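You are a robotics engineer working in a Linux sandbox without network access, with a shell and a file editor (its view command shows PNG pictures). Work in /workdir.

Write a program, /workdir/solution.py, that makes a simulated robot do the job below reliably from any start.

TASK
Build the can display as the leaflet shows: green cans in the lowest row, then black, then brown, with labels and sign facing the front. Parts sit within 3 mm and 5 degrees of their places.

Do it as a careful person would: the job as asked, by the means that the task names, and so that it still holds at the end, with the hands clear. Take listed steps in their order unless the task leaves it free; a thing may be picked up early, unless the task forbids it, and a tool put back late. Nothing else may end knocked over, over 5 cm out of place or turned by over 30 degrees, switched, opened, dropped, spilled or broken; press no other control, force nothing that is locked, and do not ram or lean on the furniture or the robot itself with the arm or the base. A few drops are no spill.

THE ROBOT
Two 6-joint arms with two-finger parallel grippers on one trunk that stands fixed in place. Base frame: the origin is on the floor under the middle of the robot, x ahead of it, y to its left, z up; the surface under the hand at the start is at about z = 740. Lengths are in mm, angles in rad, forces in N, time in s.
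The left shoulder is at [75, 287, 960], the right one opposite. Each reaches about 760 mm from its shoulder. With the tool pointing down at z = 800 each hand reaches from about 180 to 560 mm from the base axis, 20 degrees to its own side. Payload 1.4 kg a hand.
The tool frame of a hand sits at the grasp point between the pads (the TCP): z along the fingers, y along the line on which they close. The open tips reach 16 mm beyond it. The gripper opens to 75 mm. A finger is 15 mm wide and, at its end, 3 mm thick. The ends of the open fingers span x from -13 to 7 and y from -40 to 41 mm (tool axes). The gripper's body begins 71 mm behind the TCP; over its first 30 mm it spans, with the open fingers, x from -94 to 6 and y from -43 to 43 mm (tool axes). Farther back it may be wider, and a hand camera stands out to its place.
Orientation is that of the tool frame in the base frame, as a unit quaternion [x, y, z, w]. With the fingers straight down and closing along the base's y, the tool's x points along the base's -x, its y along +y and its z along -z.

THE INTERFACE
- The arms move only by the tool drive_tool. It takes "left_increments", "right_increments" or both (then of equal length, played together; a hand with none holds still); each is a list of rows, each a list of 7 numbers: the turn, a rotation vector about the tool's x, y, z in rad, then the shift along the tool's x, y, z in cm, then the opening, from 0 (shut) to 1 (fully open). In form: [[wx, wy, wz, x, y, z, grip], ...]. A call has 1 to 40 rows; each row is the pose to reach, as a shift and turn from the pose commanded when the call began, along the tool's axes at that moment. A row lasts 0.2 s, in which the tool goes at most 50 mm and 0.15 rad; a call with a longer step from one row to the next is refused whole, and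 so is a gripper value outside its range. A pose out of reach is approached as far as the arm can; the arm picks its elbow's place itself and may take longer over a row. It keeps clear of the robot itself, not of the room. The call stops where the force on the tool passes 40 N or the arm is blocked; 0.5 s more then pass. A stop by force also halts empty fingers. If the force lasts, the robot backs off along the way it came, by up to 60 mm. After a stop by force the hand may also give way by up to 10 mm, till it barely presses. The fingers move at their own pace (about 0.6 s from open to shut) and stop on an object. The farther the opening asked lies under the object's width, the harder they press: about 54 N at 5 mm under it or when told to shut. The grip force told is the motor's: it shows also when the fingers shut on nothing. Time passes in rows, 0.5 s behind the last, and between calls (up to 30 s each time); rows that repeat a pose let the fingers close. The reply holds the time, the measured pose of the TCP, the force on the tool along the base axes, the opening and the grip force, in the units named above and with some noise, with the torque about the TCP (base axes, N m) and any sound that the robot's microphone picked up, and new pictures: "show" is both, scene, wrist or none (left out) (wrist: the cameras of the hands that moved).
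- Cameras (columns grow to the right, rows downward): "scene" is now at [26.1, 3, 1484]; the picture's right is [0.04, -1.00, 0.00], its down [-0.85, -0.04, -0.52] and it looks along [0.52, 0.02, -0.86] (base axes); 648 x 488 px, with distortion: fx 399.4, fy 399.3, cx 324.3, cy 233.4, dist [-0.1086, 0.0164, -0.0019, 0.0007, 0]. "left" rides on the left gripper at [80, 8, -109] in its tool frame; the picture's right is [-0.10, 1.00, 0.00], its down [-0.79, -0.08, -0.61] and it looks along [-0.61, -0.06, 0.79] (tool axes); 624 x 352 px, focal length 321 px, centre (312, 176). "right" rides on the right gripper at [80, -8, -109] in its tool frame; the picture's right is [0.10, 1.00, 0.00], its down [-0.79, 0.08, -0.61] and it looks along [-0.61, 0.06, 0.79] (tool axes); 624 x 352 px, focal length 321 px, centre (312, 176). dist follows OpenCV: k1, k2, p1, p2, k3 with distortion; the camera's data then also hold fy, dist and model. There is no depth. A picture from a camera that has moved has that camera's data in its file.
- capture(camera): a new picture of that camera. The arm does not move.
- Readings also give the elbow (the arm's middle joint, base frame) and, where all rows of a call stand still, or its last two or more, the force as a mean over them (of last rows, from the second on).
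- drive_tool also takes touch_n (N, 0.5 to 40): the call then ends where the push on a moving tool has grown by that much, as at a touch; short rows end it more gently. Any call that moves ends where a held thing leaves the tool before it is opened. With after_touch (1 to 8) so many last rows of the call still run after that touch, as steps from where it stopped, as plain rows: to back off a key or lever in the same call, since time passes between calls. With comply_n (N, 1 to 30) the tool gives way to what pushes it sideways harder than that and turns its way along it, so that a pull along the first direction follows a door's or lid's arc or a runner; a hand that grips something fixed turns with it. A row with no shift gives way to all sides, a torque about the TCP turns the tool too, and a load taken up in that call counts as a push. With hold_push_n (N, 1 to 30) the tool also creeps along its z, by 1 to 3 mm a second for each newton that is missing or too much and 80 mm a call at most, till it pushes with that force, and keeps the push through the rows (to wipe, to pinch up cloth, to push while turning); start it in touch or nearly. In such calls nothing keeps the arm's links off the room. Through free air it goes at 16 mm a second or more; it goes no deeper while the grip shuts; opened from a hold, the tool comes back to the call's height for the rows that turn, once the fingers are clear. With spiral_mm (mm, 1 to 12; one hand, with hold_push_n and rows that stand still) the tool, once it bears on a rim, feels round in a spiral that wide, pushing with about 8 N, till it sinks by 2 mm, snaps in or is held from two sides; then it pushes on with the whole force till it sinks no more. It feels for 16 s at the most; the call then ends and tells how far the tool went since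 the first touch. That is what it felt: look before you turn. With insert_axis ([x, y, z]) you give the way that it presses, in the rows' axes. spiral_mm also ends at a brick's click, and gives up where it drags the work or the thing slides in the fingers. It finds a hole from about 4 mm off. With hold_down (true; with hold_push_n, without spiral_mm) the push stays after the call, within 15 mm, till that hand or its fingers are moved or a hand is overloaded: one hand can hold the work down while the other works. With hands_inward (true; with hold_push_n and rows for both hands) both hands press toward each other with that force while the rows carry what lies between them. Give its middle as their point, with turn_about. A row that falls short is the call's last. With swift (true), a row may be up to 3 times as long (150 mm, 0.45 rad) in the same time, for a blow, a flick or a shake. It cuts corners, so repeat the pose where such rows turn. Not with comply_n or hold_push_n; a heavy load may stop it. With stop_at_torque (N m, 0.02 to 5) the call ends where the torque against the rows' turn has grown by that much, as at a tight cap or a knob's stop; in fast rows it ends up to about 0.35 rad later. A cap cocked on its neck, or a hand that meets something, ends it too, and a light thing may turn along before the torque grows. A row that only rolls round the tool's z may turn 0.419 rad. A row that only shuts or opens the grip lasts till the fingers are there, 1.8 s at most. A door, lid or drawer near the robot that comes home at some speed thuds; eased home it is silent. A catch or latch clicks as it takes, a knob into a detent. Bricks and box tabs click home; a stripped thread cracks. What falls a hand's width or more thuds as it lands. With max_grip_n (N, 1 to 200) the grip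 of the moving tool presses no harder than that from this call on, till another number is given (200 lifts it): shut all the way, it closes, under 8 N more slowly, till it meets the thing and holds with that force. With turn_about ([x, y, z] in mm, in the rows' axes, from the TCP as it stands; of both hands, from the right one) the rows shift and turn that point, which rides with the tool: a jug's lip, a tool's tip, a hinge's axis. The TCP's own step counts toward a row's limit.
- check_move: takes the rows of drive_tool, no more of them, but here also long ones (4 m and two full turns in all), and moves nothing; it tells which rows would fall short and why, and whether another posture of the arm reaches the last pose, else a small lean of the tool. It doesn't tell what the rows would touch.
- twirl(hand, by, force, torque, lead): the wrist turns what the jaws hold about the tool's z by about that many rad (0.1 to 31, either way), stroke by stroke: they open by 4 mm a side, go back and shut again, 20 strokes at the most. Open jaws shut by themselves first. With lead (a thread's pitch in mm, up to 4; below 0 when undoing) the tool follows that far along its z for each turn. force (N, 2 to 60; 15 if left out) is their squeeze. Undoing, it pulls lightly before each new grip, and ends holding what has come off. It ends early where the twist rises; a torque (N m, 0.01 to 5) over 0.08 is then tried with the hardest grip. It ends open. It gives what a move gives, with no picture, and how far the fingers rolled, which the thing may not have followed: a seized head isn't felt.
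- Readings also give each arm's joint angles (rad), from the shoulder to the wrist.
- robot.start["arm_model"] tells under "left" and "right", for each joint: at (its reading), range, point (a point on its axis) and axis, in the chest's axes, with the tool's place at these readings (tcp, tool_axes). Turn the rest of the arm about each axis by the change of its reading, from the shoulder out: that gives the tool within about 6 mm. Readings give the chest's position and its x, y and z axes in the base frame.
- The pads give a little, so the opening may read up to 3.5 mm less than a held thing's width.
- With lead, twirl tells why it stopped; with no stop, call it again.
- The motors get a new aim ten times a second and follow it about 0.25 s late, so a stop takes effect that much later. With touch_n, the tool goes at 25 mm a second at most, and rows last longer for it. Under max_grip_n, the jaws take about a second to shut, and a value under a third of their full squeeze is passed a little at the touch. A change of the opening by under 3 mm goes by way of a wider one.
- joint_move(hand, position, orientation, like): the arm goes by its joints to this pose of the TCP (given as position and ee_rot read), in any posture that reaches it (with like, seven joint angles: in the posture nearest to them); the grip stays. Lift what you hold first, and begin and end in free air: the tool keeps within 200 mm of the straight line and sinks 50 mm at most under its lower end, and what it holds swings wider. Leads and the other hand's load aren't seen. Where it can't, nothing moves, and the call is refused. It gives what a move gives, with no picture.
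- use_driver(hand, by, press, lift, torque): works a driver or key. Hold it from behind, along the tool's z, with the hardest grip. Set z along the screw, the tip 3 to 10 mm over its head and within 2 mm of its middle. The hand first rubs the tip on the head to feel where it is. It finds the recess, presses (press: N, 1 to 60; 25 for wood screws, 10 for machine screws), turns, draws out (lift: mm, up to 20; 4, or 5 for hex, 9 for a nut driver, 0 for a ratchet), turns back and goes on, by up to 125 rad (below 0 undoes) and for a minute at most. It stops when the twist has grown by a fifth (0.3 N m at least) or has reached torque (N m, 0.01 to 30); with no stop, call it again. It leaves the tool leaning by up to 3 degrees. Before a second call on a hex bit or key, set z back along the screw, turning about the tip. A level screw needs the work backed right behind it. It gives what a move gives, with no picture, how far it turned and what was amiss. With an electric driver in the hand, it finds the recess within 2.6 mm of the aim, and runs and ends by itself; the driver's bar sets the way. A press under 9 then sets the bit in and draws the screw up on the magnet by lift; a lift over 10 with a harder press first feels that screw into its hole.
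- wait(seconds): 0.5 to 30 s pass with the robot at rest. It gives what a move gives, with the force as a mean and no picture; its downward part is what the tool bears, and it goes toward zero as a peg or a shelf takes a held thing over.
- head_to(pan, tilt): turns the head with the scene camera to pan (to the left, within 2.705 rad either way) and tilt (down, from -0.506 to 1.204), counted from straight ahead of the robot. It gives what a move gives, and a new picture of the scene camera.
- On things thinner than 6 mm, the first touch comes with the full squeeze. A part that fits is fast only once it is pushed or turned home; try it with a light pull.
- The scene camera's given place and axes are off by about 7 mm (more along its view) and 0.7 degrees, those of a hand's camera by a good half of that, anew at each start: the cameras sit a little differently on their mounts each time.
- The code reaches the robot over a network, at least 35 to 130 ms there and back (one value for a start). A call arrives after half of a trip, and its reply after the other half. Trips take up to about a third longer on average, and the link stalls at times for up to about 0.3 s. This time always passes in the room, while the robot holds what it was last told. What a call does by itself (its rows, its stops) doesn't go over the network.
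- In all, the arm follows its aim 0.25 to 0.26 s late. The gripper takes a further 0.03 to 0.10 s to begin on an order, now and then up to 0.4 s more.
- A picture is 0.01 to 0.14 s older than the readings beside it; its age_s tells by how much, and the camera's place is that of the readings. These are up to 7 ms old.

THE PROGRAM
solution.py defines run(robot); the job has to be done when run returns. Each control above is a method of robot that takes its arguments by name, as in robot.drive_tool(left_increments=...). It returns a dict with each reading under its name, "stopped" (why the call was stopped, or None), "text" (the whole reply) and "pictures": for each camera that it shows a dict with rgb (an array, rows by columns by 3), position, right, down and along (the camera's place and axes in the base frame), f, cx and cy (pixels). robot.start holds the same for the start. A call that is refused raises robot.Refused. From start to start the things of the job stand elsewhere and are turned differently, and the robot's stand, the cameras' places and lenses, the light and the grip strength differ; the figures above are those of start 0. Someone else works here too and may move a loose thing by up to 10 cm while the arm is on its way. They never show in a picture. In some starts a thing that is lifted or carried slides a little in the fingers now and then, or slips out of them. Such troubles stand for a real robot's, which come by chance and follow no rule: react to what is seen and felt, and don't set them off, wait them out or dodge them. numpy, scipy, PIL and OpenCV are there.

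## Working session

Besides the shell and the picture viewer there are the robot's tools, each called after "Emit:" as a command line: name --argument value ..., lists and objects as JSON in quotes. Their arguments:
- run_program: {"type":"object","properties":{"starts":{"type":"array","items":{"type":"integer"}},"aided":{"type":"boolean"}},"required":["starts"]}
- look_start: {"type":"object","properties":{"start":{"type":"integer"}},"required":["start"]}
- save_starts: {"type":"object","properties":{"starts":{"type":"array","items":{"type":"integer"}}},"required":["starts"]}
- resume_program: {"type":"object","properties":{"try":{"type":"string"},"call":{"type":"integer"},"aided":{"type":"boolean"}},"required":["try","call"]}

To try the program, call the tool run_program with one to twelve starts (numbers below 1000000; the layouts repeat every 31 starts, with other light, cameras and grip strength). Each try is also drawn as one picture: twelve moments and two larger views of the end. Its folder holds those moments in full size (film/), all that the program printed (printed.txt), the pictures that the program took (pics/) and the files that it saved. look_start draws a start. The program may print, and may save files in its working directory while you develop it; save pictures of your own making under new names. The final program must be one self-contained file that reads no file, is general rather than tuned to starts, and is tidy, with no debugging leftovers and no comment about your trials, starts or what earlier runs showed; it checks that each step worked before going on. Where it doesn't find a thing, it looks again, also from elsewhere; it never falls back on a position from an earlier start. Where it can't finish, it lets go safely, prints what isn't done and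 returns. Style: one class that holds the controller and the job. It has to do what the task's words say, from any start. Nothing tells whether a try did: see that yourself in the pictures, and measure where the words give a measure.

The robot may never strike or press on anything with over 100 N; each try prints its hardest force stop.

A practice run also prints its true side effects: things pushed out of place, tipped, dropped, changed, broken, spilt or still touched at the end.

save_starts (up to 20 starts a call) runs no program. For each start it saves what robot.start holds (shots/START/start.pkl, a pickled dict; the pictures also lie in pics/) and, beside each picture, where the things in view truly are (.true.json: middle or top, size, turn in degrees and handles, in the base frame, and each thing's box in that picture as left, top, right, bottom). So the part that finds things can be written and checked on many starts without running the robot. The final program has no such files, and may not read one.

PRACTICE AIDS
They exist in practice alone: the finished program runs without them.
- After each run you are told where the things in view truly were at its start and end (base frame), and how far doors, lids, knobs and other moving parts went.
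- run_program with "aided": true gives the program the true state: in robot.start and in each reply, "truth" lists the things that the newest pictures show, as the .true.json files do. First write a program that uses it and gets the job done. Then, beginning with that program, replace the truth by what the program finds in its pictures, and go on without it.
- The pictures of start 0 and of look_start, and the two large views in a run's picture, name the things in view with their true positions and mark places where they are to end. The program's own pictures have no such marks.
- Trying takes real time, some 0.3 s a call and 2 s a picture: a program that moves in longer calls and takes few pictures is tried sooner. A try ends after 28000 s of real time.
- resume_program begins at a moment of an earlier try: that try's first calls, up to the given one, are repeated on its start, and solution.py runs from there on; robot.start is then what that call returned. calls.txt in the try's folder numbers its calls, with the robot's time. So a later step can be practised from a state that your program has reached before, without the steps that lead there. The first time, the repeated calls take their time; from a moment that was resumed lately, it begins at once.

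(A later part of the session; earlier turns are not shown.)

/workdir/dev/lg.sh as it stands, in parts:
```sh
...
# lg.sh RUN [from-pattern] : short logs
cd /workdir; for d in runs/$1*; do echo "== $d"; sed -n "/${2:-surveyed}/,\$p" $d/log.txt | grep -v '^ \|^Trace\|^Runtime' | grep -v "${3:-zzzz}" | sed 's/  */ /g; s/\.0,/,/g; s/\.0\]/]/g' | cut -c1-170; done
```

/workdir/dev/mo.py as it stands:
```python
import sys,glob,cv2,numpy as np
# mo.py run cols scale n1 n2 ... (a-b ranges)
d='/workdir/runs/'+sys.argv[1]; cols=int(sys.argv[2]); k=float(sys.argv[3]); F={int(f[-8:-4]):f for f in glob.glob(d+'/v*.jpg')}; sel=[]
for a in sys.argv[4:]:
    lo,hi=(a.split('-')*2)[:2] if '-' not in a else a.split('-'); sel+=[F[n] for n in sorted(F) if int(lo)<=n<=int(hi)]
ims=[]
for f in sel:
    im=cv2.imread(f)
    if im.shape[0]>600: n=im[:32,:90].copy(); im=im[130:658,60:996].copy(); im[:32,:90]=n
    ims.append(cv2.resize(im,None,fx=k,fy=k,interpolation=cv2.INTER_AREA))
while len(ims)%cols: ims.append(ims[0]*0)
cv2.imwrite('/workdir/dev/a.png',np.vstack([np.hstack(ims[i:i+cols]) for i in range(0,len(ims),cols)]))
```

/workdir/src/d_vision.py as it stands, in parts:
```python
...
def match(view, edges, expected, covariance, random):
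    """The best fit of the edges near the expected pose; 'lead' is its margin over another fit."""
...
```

Emit:
run_program --starts '[1,7,6,11]' --aided true

```text
start 1: the program ran to its end; ended at 721 s after 412 calls; force stops 0; side effects: none; picture: runs/027_start1/film.png
truly, at the start (base frame, mm): display base middle [380.0, -2.0, 752.0], turned -90.0 degrees; stepped side middle [523.0, -192.0, 835.0], turned 2.0 degrees; stepped side middle [525.0, -237.0, 835.0], turned 2.0 degrees; three-well shelf middle [326.0, 309.0, 746.0], turned -91.0 degrees; slim sweet corn tuna can middle [345.0, -257.0, 768.0], turned -143.0 degrees; slim sweet corn tuna can middle [388.0, -437.0, 768.0], turned -65.0 degrees; slim sweet corn tuna can middle [610.0, -350.0, 768.0], turned -18.0 degrees; three-well shelf middle [419.0, 303.0, 746.0], turned -94.0 degrees; slim hot pepper tuna can middle [283.0, -469.0, 768.0], turned -145.0 degrees; slim hot pepper tuna can middle [487.0, -353.0, 768.0], turned -47.0 degrees; slim hot pepper tuna can middle [556.0, -447.0, 768.0], turned -128.0 degrees; two-well shelf middle [552.0, 295.0, 746.0], turned -81.0 degrees; slim sweet pepper tuna can middle [398.0, -354.0, 768.0], turned -29.0 degrees; slim sweet pepper tuna can middle [471.0, -437.0, 768.0], turned -125.0 degrees; header sign middle [527.0, -282.0, 778.0], turned -178.0 degrees; tuna fillet tin middle [290.0, -580.0, 753.0], turned -87.0 degrees
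truly, at the end (base frame, mm): display base middle [380.0, -2.0, 752.0], turned -90.0 degrees; stepped side middle [381.0, 113.0, 838.0], turned 0.0 degrees; stepped side middle [380.0, -117.0, 838.0], turned 0.0 degrees; three-well shelf middle [367.0, -2.0, 815.0], turned 90.0 degrees; slim sweet corn tuna can middle [345.0, -257.0, 768.0], turned -143.0 degrees; slim sweet corn tuna can middle [388.0, -437.0, 768.0], turned -65.0 degrees; slim sweet corn tuna can middle [610.0, -350.0, 768.0], turned -18.0 degrees; three-well shelf middle [305.0, -2.0, 785.0], turned 90.0 degrees; slim hot pepper tuna can middle [283.0, -469.0, 768.0], turned -145.0 degrees; slim hot pepper tuna can middle [487.0, -353.0, 768.0], turned -47.0 degrees; slim hot pepper tuna can middle [556.0, -447.0, 768.0], turned -128.0 degrees; two-well shelf middle [429.0, -2.0, 845.0], turned 90.0 degrees; slim sweet pepper tuna can middle [430.0, 38.0, 874.0], turned -91.0 degrees; slim sweet pepper tuna can middle [429.0, -43.0, 874.0], turned -91.0 degrees; header sign middle [473.0, -2.0, 932.0], turned -90.0 degrees; panel rest middle [525.0, -234.0, 750.0], turned -88.0 degrees
calls 412 t 720.6 placed 8

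start 7: the program ran to its end; ended at 830 s after 493 calls; force stops 0; side effects: none; picture: runs/027_start7/film.png
truly, at the start (base frame, mm): display base middle [344.0, 6.0, 752.0], turned -89.0 degrees; stepped side middle [362.0, -184.0, 835.0], turned 4.0 degrees; stepped side middle [365.0, -229.0, 835.0], turned 4.0 degrees; three-well shelf middle [234.0, 312.0, 746.0], turned -89.0 degrees; slim sweet corn tuna can middle [235.0, -366.0, 768.0], turned -88.0 degrees; slim sweet corn tuna can middle [334.0, -461.0, 768.0], turned -61.0 degrees; slim sweet corn tuna can middle [558.0, -311.0, 768.0], turned -47.0 degrees; three-well shelf middle [353.0, 324.0, 746.0], turned -90.0 degrees; slim hot pepper tuna can middle [214.0, -474.0, 768.0], turned 5.0 degrees; slim hot pepper tuna can middle [438.0, -349.0, 768.0], turned -49.0 degrees; slim hot pepper tuna can middle [571.0, -417.0, 768.0], turned -125.0 degrees; two-well shelf middle [464.0, 308.0, 746.0], turned -92.0 degrees; slim sweet pepper tuna can middle [331.0, -366.0, 768.0], turned -40.0 degrees; slim sweet pepper tuna can middle [430.0, -451.0, 768.0], turned -113.0 degrees; header sign middle [368.0, -274.0, 778.0], turned -176.0 degrees; panel rest middle [365.0, -229.0, 750.0], turned -86.0 degrees
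truly, at the end (base frame, mm): display base middle [344.0, 6.0, 752.0], turned -89.0 degrees; stepped side middle [342.0, 121.0, 838.0], turned 1.0 degrees; stepped side middle [346.0, -109.0, 838.0], turned 1.0 degrees; three-well shelf middle [330.0, 6.0, 815.0], turned -89.0 degrees; slim sweet corn tuna can middle [235.0, -366.0, 768.0], turned -88.0 degrees; slim sweet corn tuna can middle [334.0, -461.0, 768.0], turned -61.0 degrees; slim sweet corn tuna can middle [558.0, -311.0, 768.0], turned -47.0 degrees; three-well shelf middle [268.0, 5.0, 785.0], turned 91.0 degrees; slim hot pepper tuna can middle [214.0, -474.0, 768.0], turned 5.0 degrees; slim hot pepper tuna can middle [439.0, -349.0, 768.0], turned -49.0 degrees; slim hot pepper tuna can middle [571.0, -417.0, 768.0], turned -125.0 degrees; two-well shelf middle [392.0, 7.0, 845.0], turned 91.0 degrees; slim sweet pepper tuna can middle [393.0, -34.0, 874.0], turned -90.0 degrees; slim sweet pepper tuna can middle [390.0, 47.0, 874.0], turned -91.0 degrees; header sign middle [436.0, 8.0, 932.0], turned -89.0 degrees; panel rest middle [365.0, -228.0, 750.0], turned -86.0 degrees
[469] Setback: a can was not as it had been
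calls 493 t 829.5 placed 8

start 6: the program ran to its end; ended at 478 s after 261 calls; force stops 0; side effects: none; picture: runs/027_start6/film.png
truly, at the start (base frame, mm): display base middle [378.0, 50.0, 752.0], turned -85.0 degrees; stepped side middle [435.0, -140.0, 835.0], turned 0.0 degrees; stepped side middle [435.0, -185.0, 835.0], turned 0.0 degrees; three-well shelf middle [299.0, 351.0, 746.0], turned 95.0 degrees; slim sweet corn tuna can middle [305.0, -305.0, 768.0], turned -125.0 degrees; slim sweet corn tuna can middle [390.0, -424.0, 768.0], turned -83.0 degrees; slim sweet corn tuna can middle [657.0, -297.0, 768.0], turned -25.0 degrees; three-well shelf middle [452.0, 340.0, 746.0], turned -91.0 degrees; slim hot pepper tuna can middle [305.0, -401.0, 768.0], turned -56.0 degrees; slim hot pepper tuna can middle [487.0, -309.0, 768.0], turned -15.0 degrees; slim hot pepper tuna can middle [654.0, -382.0, 768.0], turned -110.0 degrees; two-well shelf middle [650.0, 352.0, 746.0], turned -86.0 degrees; slim sweet pepper tuna can middle [388.0, -305.0, 768.0], turned -45.0 degrees; slim sweet pepper tuna can middle [512.0, -387.0, 768.0], turned -126.0 degrees; header sign middle [435.0, -230.0, 778.0], turned -180.0 degrees; tuna fillet tin middle [290.0, -530.0, 753.0], turned -87.0 degrees
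truly, at the end (base frame, mm): display base middle [343.0, 21.0, 752.0], turned -88.0 degrees; stepped side middle [338.0, 136.0, 838.0], turned 2.0 degrees; stepped side middle [348.0, -95.0, 838.0], turned 2.0 degrees; three-well shelf middle [267.0, 17.0, 785.0], turned -88.0 degrees; slim sweet corn tuna can middle [305.0, -305.0, 768.0], turned -125.0 degrees; slim sweet corn tuna can middle [390.0, -424.0, 768.0], turned -83.0 degrees; slim sweet corn tuna can middle [657.0, -297.0, 768.0], turned -25.0 degrees; three-well shelf middle [329.0, 20.0, 815.0], turned 92.0 degrees; slim hot pepper tuna can middle [305.0, -401.0, 768.0], turned -56.0 degrees; slim hot pepper tuna can middle [487.0, -309.0, 768.0], turned -15.0 degrees; slim hot pepper tuna can middle [654.0, -382.0, 768.0], turned -110.0 degrees; two-well shelf middle [506.0, 336.0, 746.0], turned -84.0 degrees; slim sweet pepper tuna can middle [388.0, -305.0, 768.0], turned -45.0 degrees; slim sweet pepper tuna can middle [512.0, -387.0, 768.0], turned -126.0 degrees; header sign middle [435.0, -230.0, 778.0], turned 180.0 degrees; tuna fillet tin middle [290.0, -530.0, 753.0], turned -87.0 degrees
[237] Setback: the left arm stopped: stopped in row 9 (left hand): the held thing left the tool; the commanded pose is now the measured one
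[238] Setback: a short row slipped out of the fingers
     ~~~~~~~~~~~~~~~^^^^^^^^^
  File "solution.py", line 2119, in persist
    raise RuntimeError('too many attempts')
RuntimeError: too many attempts

calls 261 t 477.7 placed 4

start 11: the program ran to its end; ended at 504 s after 280 calls; force stops 0; side effects: none; picture: runs/027_start11/film.png
truly, at the start (base frame, mm): display base middle [374.0, 39.0, 752.0], turned -91.0 degrees; stepped side middle [503.0, -145.0, 835.0], turned -1.0 degrees; stepped side middle [502.0, -190.0, 835.0], turned -1.0 degrees; three-well shelf middle [294.0, 338.0, 746.0], turned -81.0 degrees; slim sweet corn tuna can middle [321.0, -181.0, 768.0], turned -99.0 degrees; slim sweet corn tuna can middle [279.0, -313.0, 768.0], turned -86.0 degrees; slim sweet corn tuna can middle [554.0, -305.0, 768.0], turned -45.0 degrees; three-well shelf middle [454.0, 329.0, 746.0], turned -95.0 degrees; slim hot pepper tuna can middle [303.0, -417.0, 768.0], turned 29.0 degrees; slim hot pepper tuna can middle [471.0, -305.0, 768.0], turned -45.0 degrees; slim hot pepper tuna can middle [670.0, -296.0, 768.0], turned -118.0 degrees; two-well shelf middle [604.0, 328.0, 746.0], turned 78.0 degrees; slim sweet pepper tuna can middle [381.0, -316.0, 768.0], turned -39.0 degrees; slim sweet pepper tuna can middle [444.0, -416.0, 768.0], turned -116.0 degrees; header sign middle [501.0, -235.0, 778.0], turned 179.0 degrees; panel rest middle [502.0, -190.0, 750.0], turned -91.0 degrees
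truly, at the end (base frame, mm): display base middle [374.0, 39.0, 752.0], turned -91.0 degrees; stepped side middle [377.0, 154.0, 838.0], turned -1.0 degrees; stepped side middle [373.0, -76.0, 838.0], turned -1.0 degrees; three-well shelf middle [294.0, 338.0, 746.0], turned -81.0 degrees; slim sweet corn tuna can middle [321.0, -181.0, 768.0], turned -99.0 degrees; slim sweet corn tuna can middle [279.0, -313.0, 768.0], turned -86.0 degrees; slim sweet corn tuna can middle [554.0, -305.0, 768.0], turned -45.0 degrees; three-well shelf middle [292.0, 42.0, 798.0], turned 89.0 degrees; slim hot pepper tuna can middle [303.0, -417.0, 768.0], turned 29.0 degrees; slim hot pepper tuna can middle [471.0, -305.0, 768.0], turned -45.0 degrees; slim hot pepper tuna can middle [670.0, -296.0, 768.0], turned -118.0 degrees; two-well shelf middle [604.0, 328.0, 746.0], turned 78.0 degrees; slim sweet pepper tuna can middle [381.0, -316.0, 768.0], turned -39.0 degrees; slim sweet pepper tuna can middle [444.0, -416.0, 768.0], turned -116.0 degrees; header sign middle [501.0, -235.0, 778.0], turned 179.0 degrees; tuna fillet tin middle [290.0, -530.0, 753.0], turned -87.0 degrees
[275] Setback: a long row was not where it had been
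[280] Setback: a long row was not where it had been
     ~~~~~~~~~~~~~~~^^^^^^^^^
  File "solution.py", line 2119, in persist
    raise RuntimeError('too many attempts')
RuntimeError: too many attempts

calls 280 t 504.0 placed 2
```

```bash
cd /workdir; cat > dev/wk.sh <<'E'
#!/bin/bash
# wk.sh RUN : one line per insertion
cd /workdir; for d in runs/$1*; do echo -n "== $d"; grep -h " insert\| work \|PRINT\|TEXT\| again\| let go\| shunt\| drag " $d/log.txt | sed 's/  */ /g' | awk '/ insert /{printf "\n%s %s %s %s:",$1,$4,$5,$6; next} / again/{printf " |"; next} / shunt/{printf "\n%s shunt %s",$1,$4; next} / drag /{printf "\n%s drag",$1; next} /PRINT|TEXT/{printf " !%s", substr($0,index($0,$4),60); next} / let go/{next} {match($0,/z\[[0-9]+/); z=substr($0,RSTART+2,RLENGTH-2); n=gsub(/\(/,"("); printf " %s%d/%s",substr($4,1,1),n,z}'; echo; done | cut -c1-${2:-240}
E
chmod +x dev/wk.sh; dev/wk.sh 027
```

```text
== runs/027_start1
[42 left side : T2/751 | T2/751
[95 right side : T2/751
[124 lowest shelf : T2/779 | T2/779
[176 middle shelf : T2/809
[209 top shelf : T2/839 | T2/839
[253 sign  : F1/924 F1/923 F1/922 T3/902 | T3/902 | T3/902
[367 brown can 1: T1/846
[395 brown can 2: T1/846
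== runs/027_start11
[40 left side : T2/751 | T2/751
[88 right side : T2/751
[118 lowest shelf : T2/779 | F1/794 F1/794 F1/808 F1/809 F1/781 F1/795 !Setback: a long row was not where it had been !Setback: a long row was not where it had been
== runs/027_start6
[43 drag
[62 left side : T2/751 | T2/751
[102 right side : T2/751
[128 lowest shelf : T2/779 | F1/808 F1/807 T2/779
[206 middle shelf : T2/809
[226 shunt shor3 !stopped in row 9 (left hand): the held thing left the tool;  !Setback: the left arm stopped: stopped in row 9 (left hand): !Setback: a short row slipped out of the fingers
[241 shunt shor3
== runs/027_start7
[52 left side : T2/751 | T2/751
[105 right side : T2/751
[133 lowest shelf : T2/779 | F1/793 F1/793 T2/779
[235 middle shelf : F1/824 F1/838 F1/838 T2/809
[325 top shelf : T2/839 | T2/839
[368 sign  : T3/902 | F1/925 T3/902 | T3/902
[446 brown can 1: T1/848 !Setback: a can was not as it had been
[477 brown can 2: T1/846
```

```bash
cd /workdir; s() { sed 's/  */ /g; s/\.0,/,/g; s/\.0\]/]/g' runs/$1/log.txt | awk -v a=$2 -v b=$3 '{n=substr($1,2)+0} n>=a&&n<=b' | cut -c1-${4:-190}; }; declare -f s > dev/s.sh; s 027_start11 118 275 | grep -v "look "; echo; s 027_start7 150 320 | grep "lined\|work"
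```

```text
[118 249s] insert lowest shelf
[121 270s] post [ 56.4 -374.6 130.2] cpu 0.1
[131 284s] lined 8 [-0.6 -1.1 0.2] [ 0.4 0.7 -0. ] [301, 36, 814] 89.0 2 z[805, 823]
[141 298s] lined 8 [-0.5 -1.8 0.1] [ 0.5 0.7 -0.1] [301, 36, 814] 89.0 2 z[805, 824]
[147 305s] miss long1 0.9 0.6 0.2 [ 0.4 -0.6 -0.1] [-0. -0.2 0.1] [298, 40, 785] 89.0 0 z[779, 791]
[147 305s] work True (-2.0 -0.7 10.7|1 -0 -0) (0.4 -0.6 -0.1|-0 -0 0) [298, 40, 785] 89.0 0 z[779, 791]
[148 308s] again
[153 314s] lined 3 [-0.9 0.1 0.2] [-0.1 0.3 0.1] [301, 36, 813] 89.0 2 z[804, 822]
[162 326s] lined 7 [-0.2 -0.6 0.3] [0.1 0.4 0.1] [302, 36, 813] 89.0 2 z[803, 822]
[165 329s] work False (2.3 2.3 23.3|1 -3 0) [302, 39, 808] 89.0 3 z[794, 822]
[171 338s] lined 3 [-0.1 -0.3 0.1] [-0. -0.2 0.2] [302, 36, 812] 89.0 2 z[802, 822]
[181 351s] lined 8 [-0.6 -0.3 0.2] [-0.1 -0.2 0.3] [302, 36, 812] 89.0 2 z[802, 822]
[184 354s] work False (2.0 2.6 23.4|1 -3 0) [302, 39, 808] 89.0 3 z[794, 822]
[195 371s] lined 8 [-1.4 1.8 0.6] [-0. 0.4 -0.5] [305, 37, 814] 89.0 2 z[807, 821]
[205 385s] lined 8 [-1.3 1.1 0.7] [-0.3 1.3 -0.4] [304, 36, 814] 89.0 1 z[808, 821]
[208 388s] work False (2.8 5.1 29.7|1 -0 -0) [304, 38, 814] 89.0 1 z[808, 821]
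[219 405s] lined 8 [-0.4 0.8 0.2] [-0.4 0.1 -0.1] [303, 35, 815] 89.0 1 z[808, 821]
[222 407s] lined 1 [-0.9 -0.1 0.3] [-1.9 0.5 -0. ] [303, 35, 815] 89.0 0 z[809, 822]
[225 410s] work False (4.7 4.0 30.4|-1 -0 -0) [304, 35, 815] 89.0 1 z[809, 822]
[230 418s] lined 2 [-0.7 -0.6 0.4] [-0.3 -0. -0.1] [301, 37, 813] 89.0 1 z[805, 821]
[240 431s] lined 8 [ 0.1 -1.6 0.1] [-2. 0.5 -0.2] [302, 36, 812] 89.0 3 z[799, 825]
[243 434s] work False (-1.6 1.5 18.2|-2 6 -0) [301, 41, 803] 89.0 7 z[781, 824]
[254 453s] lined 8 [-0.2 0.7 -0.1] [ 0.8 0.2 -0.1] [301, 37, 811] 89.0 2 z[802, 821]
[257 455s] lined 1 [-0.7 -0.7 0.3] [ 0.3 -0.2 0. ] [300, 36, 811] 89.0 2 z[801, 821]
[260 458s] work False (-0.6 -2.8 15.9|0 -0 -0) [297, 40, 801] 89.0 0 z[795, 807]
[264 465s] let go long1 est [295.4 44.4 817.9] yaw -90.8 tilt 0.1 TRUE [292, 42, 798] 89.0 29 z[778, 818]
[265 465s] miss long1 4.5 39.1 0.1 [-1.8 -3.9 38.9] [ 0.1 0.1 -0.1] [292, 42, 798] 89.0 29 z[778, 818]
[267 470s] miss long1 4.4 39.2 0.1 [-1.7 -3.9 38.9] [ 0. 0.1 -0.1] [292, 42, 798] 89.0 29 z[778, 818]
[269 473s] miss long1 4.3 39.1 0.1 [-1.7 -3.8 38.9] [ 0. 0.1 -0. ] [292, 42, 798] 89.0 29 z[778, 818]
[270 473s] reach left long1 est [281.5 43.6 815.7] yaw -91.0 tilt 8.1 TRUE [292, 42, 798] 89.0 29 z[778, 818] grasp 2 [ 0. 0. 18.] tilt 0
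[275 491s] PRINT Setback: a long row was not where it had been

[156 306s] lined 8 [ 1.3 -1.5 -0.3] [-0.2 -0.2 0.1] [271, 0, 813] 91.0 2 z[803, 823]
[162 312s] work True (0.4 -1.3 14.2|-0 0 0) (0.9 -0.8 0.0|-0 -0 0) [268, 5, 785] 91.0 0 z[779, 791]
[173 329s] lined 8 [-0.2 -1.2 0.2] [-0.2 0.1 0.1] [270, 1, 813] 91.0 2 z[804, 823]
[183 342s] lined 8 [ 0.2 -1.1 0. ] [-0.3 -0. 0.1] [270, 1, 814] 91.0 2 z[804, 823]
[186 345s] work False (-0.2 -1.5 15.0|-1 0 0) [267, 5, 800] 91.0 0 z[793, 807]
[197 361s] lined 8 [-0.4 -1.2 0.2] [-0.5 -0. 0.1] [269, 1, 813] 91.0 1 z[803, 822]
[207 374s] lined 8 [ 0.3 -1. 0. ] [-0.5 -0. 0. ] [270, 0, 813] 91.0 2 z[803, 823]
[210 377s] work False (0.5 -0.7 14.4|-1 0 -0) [268, 4, 800] 91.0 0 z[793, 806]
[214 382s] lined 1 [-0.5 -0.4 0.2] [-0.4 -0.1 0.1] [270, 0, 814] 91.0 2 z[804, 825]
[216 382s] lined 0 [-0.3 -0.6 0.2] [-0.4 -0.2 0. ] [270, 0, 814] 91.0 2 z[804, 825]
[222 388s] work True (0.6 -0.7 14.2|-1 -0 0) (0.9 -1.3 0.1|-0 -0 0) [268, 4, 785] 91.0 0 z[779, 791]
[247 435s] lined 8 [-0.5 -1.7 0.1] [ 0.5 0.7 -0.3] [332, 2, 843] -89.0 2 z[834, 852]
[251 439s] lined 2 [ 0.4 0.1 -0. ] [ 0.8 0.5 -0. ] [333, 2, 843] -89.0 2 z[834, 852]
[254 442s] work False (4.0 1.8 23.3|2 -3 -0) [333, 2, 838] -89.0 4 z[824, 852]
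[267 462s] lined 8 [-2.5 1.1 0.7] [0.1 0.5 0.1] [335, 5, 845] -89.0 1 z[837, 853]
[277 475s] lined 8 [-1.8 0.5 0.5] [-0.1 0.5 0.1] [334, 4, 846] -89.0 1 z[838, 855]
[280 478s] work False (1.2 3.6 29.7|1 -0 0) [335, 5, 844] -89.0 1 z[838, 851]
[286 486s] lined 3 [ 0.8 0. -0.1] [-0.2 0. -0.1] [334, 1, 845] -89.0 1 z[838, 851]
[289 489s] lined 1 [ 0.8 0. -0.1] [-0.2 1.5 -0.1] [334, 1, 845] -89.0 1 z[838, 851]
[292 492s] work False (6.3 2.6 29.9|1 -0 -0) [334, 0, 845] -89.0 1 z[838, 851]
[299 502s] lined 4 [-0.3 -0.7 0.2] [ 0.4 0.3 -0.1] [331, 4, 840] -89.0 1 z[832, 848]
[302 504s] lined 1 [ 0.4 -0.5 0. ] [ 0.6 0.2 -0.1] [332, 3, 840] -89.0 2 z[832, 849]
[308 510s] work True (0.1 -0.9 7.0|0 1 -0) (0.6 -0.7 0.5|-0 -0 -0) [330, 6, 815] -89.0 0 z[809, 822]
```

```bash
cd /workdir; . dev/s.sh; s 027_start7 432 493; echo; s 027_start1 355 412 | grep -v "look s"; echo; s 027_start6 222 261
```

```text
[434 723s] let go sign6 est [429.7 6.2 900.5] yaw -89.3 tilt 0.6 TRUE [436, 7, 932] -89.0 0 z[902, 962]
[435 723s] miss sign6 1.0 1.6 0.4 [ 0.9 0.2 -1.5] [ 0.4 -0. 0.1] [436, 7, 932] -89.0 0 z[902, 962]
[435 723s] STEP brown can 1 of the top row
[436 723s] reach right can10 est [ 421.8 -455.3 740. ] yaw -113.0 tilt 0.0 TRUE [430, -451, 768] -113.0 0 z[740, 796] grasp 56 [ 0. 0. 38.] tilt 30
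[443 742s] shut 51.9 off [ 2.1 0.3 -0.4] [ 0.1 0.2 -0.2]
[445 744s] look right 2 seen; can10*0.81/0.04/3
[446 744s] insert brown can 1 of the top row
[448 759s] post [-248.8 218.4 234.3] cpu 0.2
[452 764s] lined 2 [0.5 0.4 0. ] [-0.1 -0.2 0.1] [391, 49, 892] -89.0 9 z[860, 924]
[457 769s] lined 3 [ 0.4 -0.2 0.1] [ 0. -0.3 -0.2] [392, 47, 892] -91.0 8 z[860, 923]
[460 774s] miss can10 0.4 3.5 0.5 [-0.4 0.2 3.3] [-0.2 0.4 -0.2] [391, 47, 876] -91.0 1 z[848, 905]
[460 774s] work True (-0.4 0.1 3.0|-0 0 -0) [391, 47, 876] -91.0 1 z[848, 905]
[463 779s] let go can10 est [385.9 48. 845.3] yaw -89.6 tilt 0.8 TRUE [390, 47, 874] -91.0 0 z[846, 902]
[464 779s] miss can10 0.8 1.1 1.0 [-0.8 -0.2 0.7] [-0.5 0.6 0.6] [390, 47, 874] -91.0 0 z[846, 902]
[464 779s] STEP brown can 2 of the top row
[465 779s] look scene 4 seen; side4*0.45/1.00/0 can13*0.11/0.01/10 side5*0.49/1.00/1
[465 779s] reach right can8 est [ 323.5 -369.1 740. ] yaw -39.2 tilt 0.0 TRUE [331, -366, 768] -40.0 0 z[740, 796] grasp 56 [ 0. 0. 38.] tilt 30
[469 791s] look right 5 seen; base0*0.44/1.00/0 can8*0.18/0.08/2
[469 791s] PRINT Setback: a can was not as it had been
[470 791s] reach right can8 est [ 368.8 -339. 740.1] yaw -42.2 tilt 0.0 TRUE [376, -338, 768] -41.0 0 z[740, 796] grasp 51 [ 0. 0. 38.] tilt 40
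[475 800s] shut 51.6 off [ 0.2 -1.8 -1.1] [0.4 0.2 0.1]
[477 803s] look right 6 seen; can8:0.88/0.07/1 can10*0.19/1.00/1
[477 803s] insert brown can 2 of the top row
[479 813s] post [-118. 307.9 233.6] cpu 0.2
[483 818s] lined 2 [-0.3 0.4 -0. ] [-0. 0.2 -0.2] [394, -30, 891] -89.0 10 z[859, 923]
[486 820s] lined 1 [-0.5 0.2 -0. ] [-0.3 -0.3 1.4] [394, -31, 891] -88.0 9 z[859, 923]
[488 825s] look left 10 seen;
[489 825s] miss can8 1.2 1.8 0.7 [ 0.7 -0.9 1.5] [ 0.6 0.2 -0.3] [393, -34, 874] -90.0 1 z[846, 903]
[489 825s] work True (0.7 -1.0 1.4|1 0 -0) [393, -34, 874] -90.0 1 z[846, 903]
[492 830s] let go can8 est [387.2 -33.8 845.4] yaw -89.5 tilt 0.6 TRUE [393, -34, 874] -90.0 0 z[846, 902]
[493 830s] miss can8 1.7 0.9 0.6 [1.6 0.4 0.6] [ 0.3 -0.5 -0.3] [393, -34, 874] -90.0 0 z[846, 902]

[355 614s] let go sign6 est [469. 2.5 900.4] yaw -90.5 tilt 0.2 TRUE [473, -3, 932] -90.0 0 z[902, 962]
[356 614s] miss sign6 1.3 1.4 0.2 [ 0.9 0.8 -1.2] [ 0.2 -0.1 -0.1] [473, -3, 932] -90.0 0 z[902, 962]
[356 614s] STEP brown can 1 of the top row
[357 614s] reach right can8 est [ 393.6 -352.2 740.1] yaw -29.4 tilt 0.0 TRUE [398, -354, 768] -29.0 0 z[740, 796] grasp 56 [ 0. 0. 38.] tilt 30
[364 633s] shut 51.9 off [0.4 0.3 1.3] [-0.3 0.1 -0.1]
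[366 636s] look right 7 seen; can8*0.83/0.02/2
[367 636s] insert brown can 1 of the top row
[369 648s] post [-257.3 207.6 233.7] cpu 0.3
[373 653s] lined 2 [-0.2 -0.3 0. ] [-0. 0.3 -0.5] [429, 39, 890] -91.0 10 z[857, 923]
[375 653s] lined 0 [-0.3 -0.1 0. ] [-0.5 0.5 -0.5] [429, 39, 890] -91.0 10 z[857, 923]
[378 659s] miss can8 1.8 2.9 2.2 [0.2 1.8 1.9] [2.2 0.2 0. ] [429, 38, 875] -90.0 1 z[846, 903]
[378 659s] work True (0.2 1.8 1.8|2 0 0) [429, 38, 875] -90.0 1 z[846, 903]
[381 664s] let go can8 est [423.2 39.4 846.4] yaw -90.3 tilt 0.2 TRUE [430, 38, 874] -91.0 0 z[846, 902]
[382 664s] miss can8 0.1 1.4 0.2 [-0. 0.1 1.3] [ 0.2 -0. 0.1] [430, 38, 874] -91.0 0 z[846, 902]
[382 664s] STEP brown can 2 of the top row
[383 664s] reach right can11 est [ 465.4 -438.9 740. ] yaw -125.5 tilt 0.0 TRUE [471, -437, 768] -125.0 0 z[740, 796] grasp 56 [ 0. 0. 38.] tilt 30
[392 686s] shut 51.9 off [-0.8 -1.4 0.5] [ 0.1 -0. 0.2]
[394 688s] look right 2 seen; can11*0.88/0.03/2
[395 688s] look right 2 seen; can11*0.82/0.01/1
[395 688s] insert brown can 2 of the top row
[397 701s] post [-122.4 285.2 117.3] cpu 0.3
[401 706s] lined 2 [-1. 0.3 -0.1] [-0.7 0.4 0.1] [430, -41, 891] -91.0 10 z[858, 924]
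[405 710s] lined 2 [-0.2 -0. 0. ] [-0.8 0.3 0.1] [430, -41, 891] -91.0 10 z[858, 924]
[407 716s] look left 11 seen;
[408 716s] miss can11 0.4 3.4 0.9 [ 0.3 -0.2 3. ] [ 0.9 0. -0.1] [428, -43, 875] -91.0 2 z[846, 904]
[408 716s] work True (0.3 -0.2 3.0|1 0 -0) [428, -43, 875] -91.0 2 z[846, 904]
[411 721s] let go can11 est [423.1 -39.7 845.3] yaw -90.4 tilt 1.1 TRUE [429, -43, 874] -91.0 0 z[846, 902]
[412 721s] miss can11 2.0 1.1 1.5 [-0.5 1.9 0.6] [0.3 0.9 1.1] [429, -43, 874] -91.0 0 z[846, 902]

[224 405s] let go long2 est [330.8 26.8 809.5] yaw -87.4 tilt 0.1 TRUE [329, 20, 815] 92.0 0 z[809, 821]
[225 405s] miss long2 0.5 0.6 0.1 [ 0.2 -0.4 0.4] [ 0. -0. -0.] [329, 20, 815] 92.0 0 z[809, 821]
[225 405s] STEP top shelf
[226 405s] look scene 10 seen; shor3*0.17/0.10/0
[226 405s] shunt shor3 [509.2 349.3] 93
[226 405s] reach left shor3 est [650.3 359.6 739.8] yaw 94.8 tilt 0.0 TRUE [650, 352, 746] -86.0 0 z[740, 752] grasp 89 [ 0. 0. 22.2] tilt 30
[233 429s] shut 23.9 off [-3.3 -0.3 -1.5] [ 0.1 -0.6 -0.1]
[237 435s] TEXT stopped in row 9 (left hand): the held thing left the tool; the commanded pose is now the measured one
[237 435s] PRINT Setback: the left arm stopped: stopped in row 9 (left hand): the held thing left the tool; the commanded pose is now the measured one
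[238 438s] PRINT Setback: a short row slipped out of the fingers
[241 444s] shunt shor3 [508.1 342.7] 96
[241 444s] reach left shor3 est [610.5 354.6 740. ] yaw 95.3 tilt 0.0 TRUE [610, 348, 746] -85.0 0 z[740, 752] grasp 88 [ 0. 0. 22.4] tilt 20
[250 461s] shut 23.9 off [-1.7 1.5 -2.7] [ 0.1 -0. -0.1]
[261 478s] let go shor3 est [506.8 343.5 740.3] yaw 95.8 tilt 0.2 TRUE [506, 336, 746] -84.0 0 z[740, 752]
[261 478s] Traceback (most recent call last):
```

```bash
cd /workdir; python3 dev/mo.py 027_start7 3 .55 448-472
```

```text
(no output)
```

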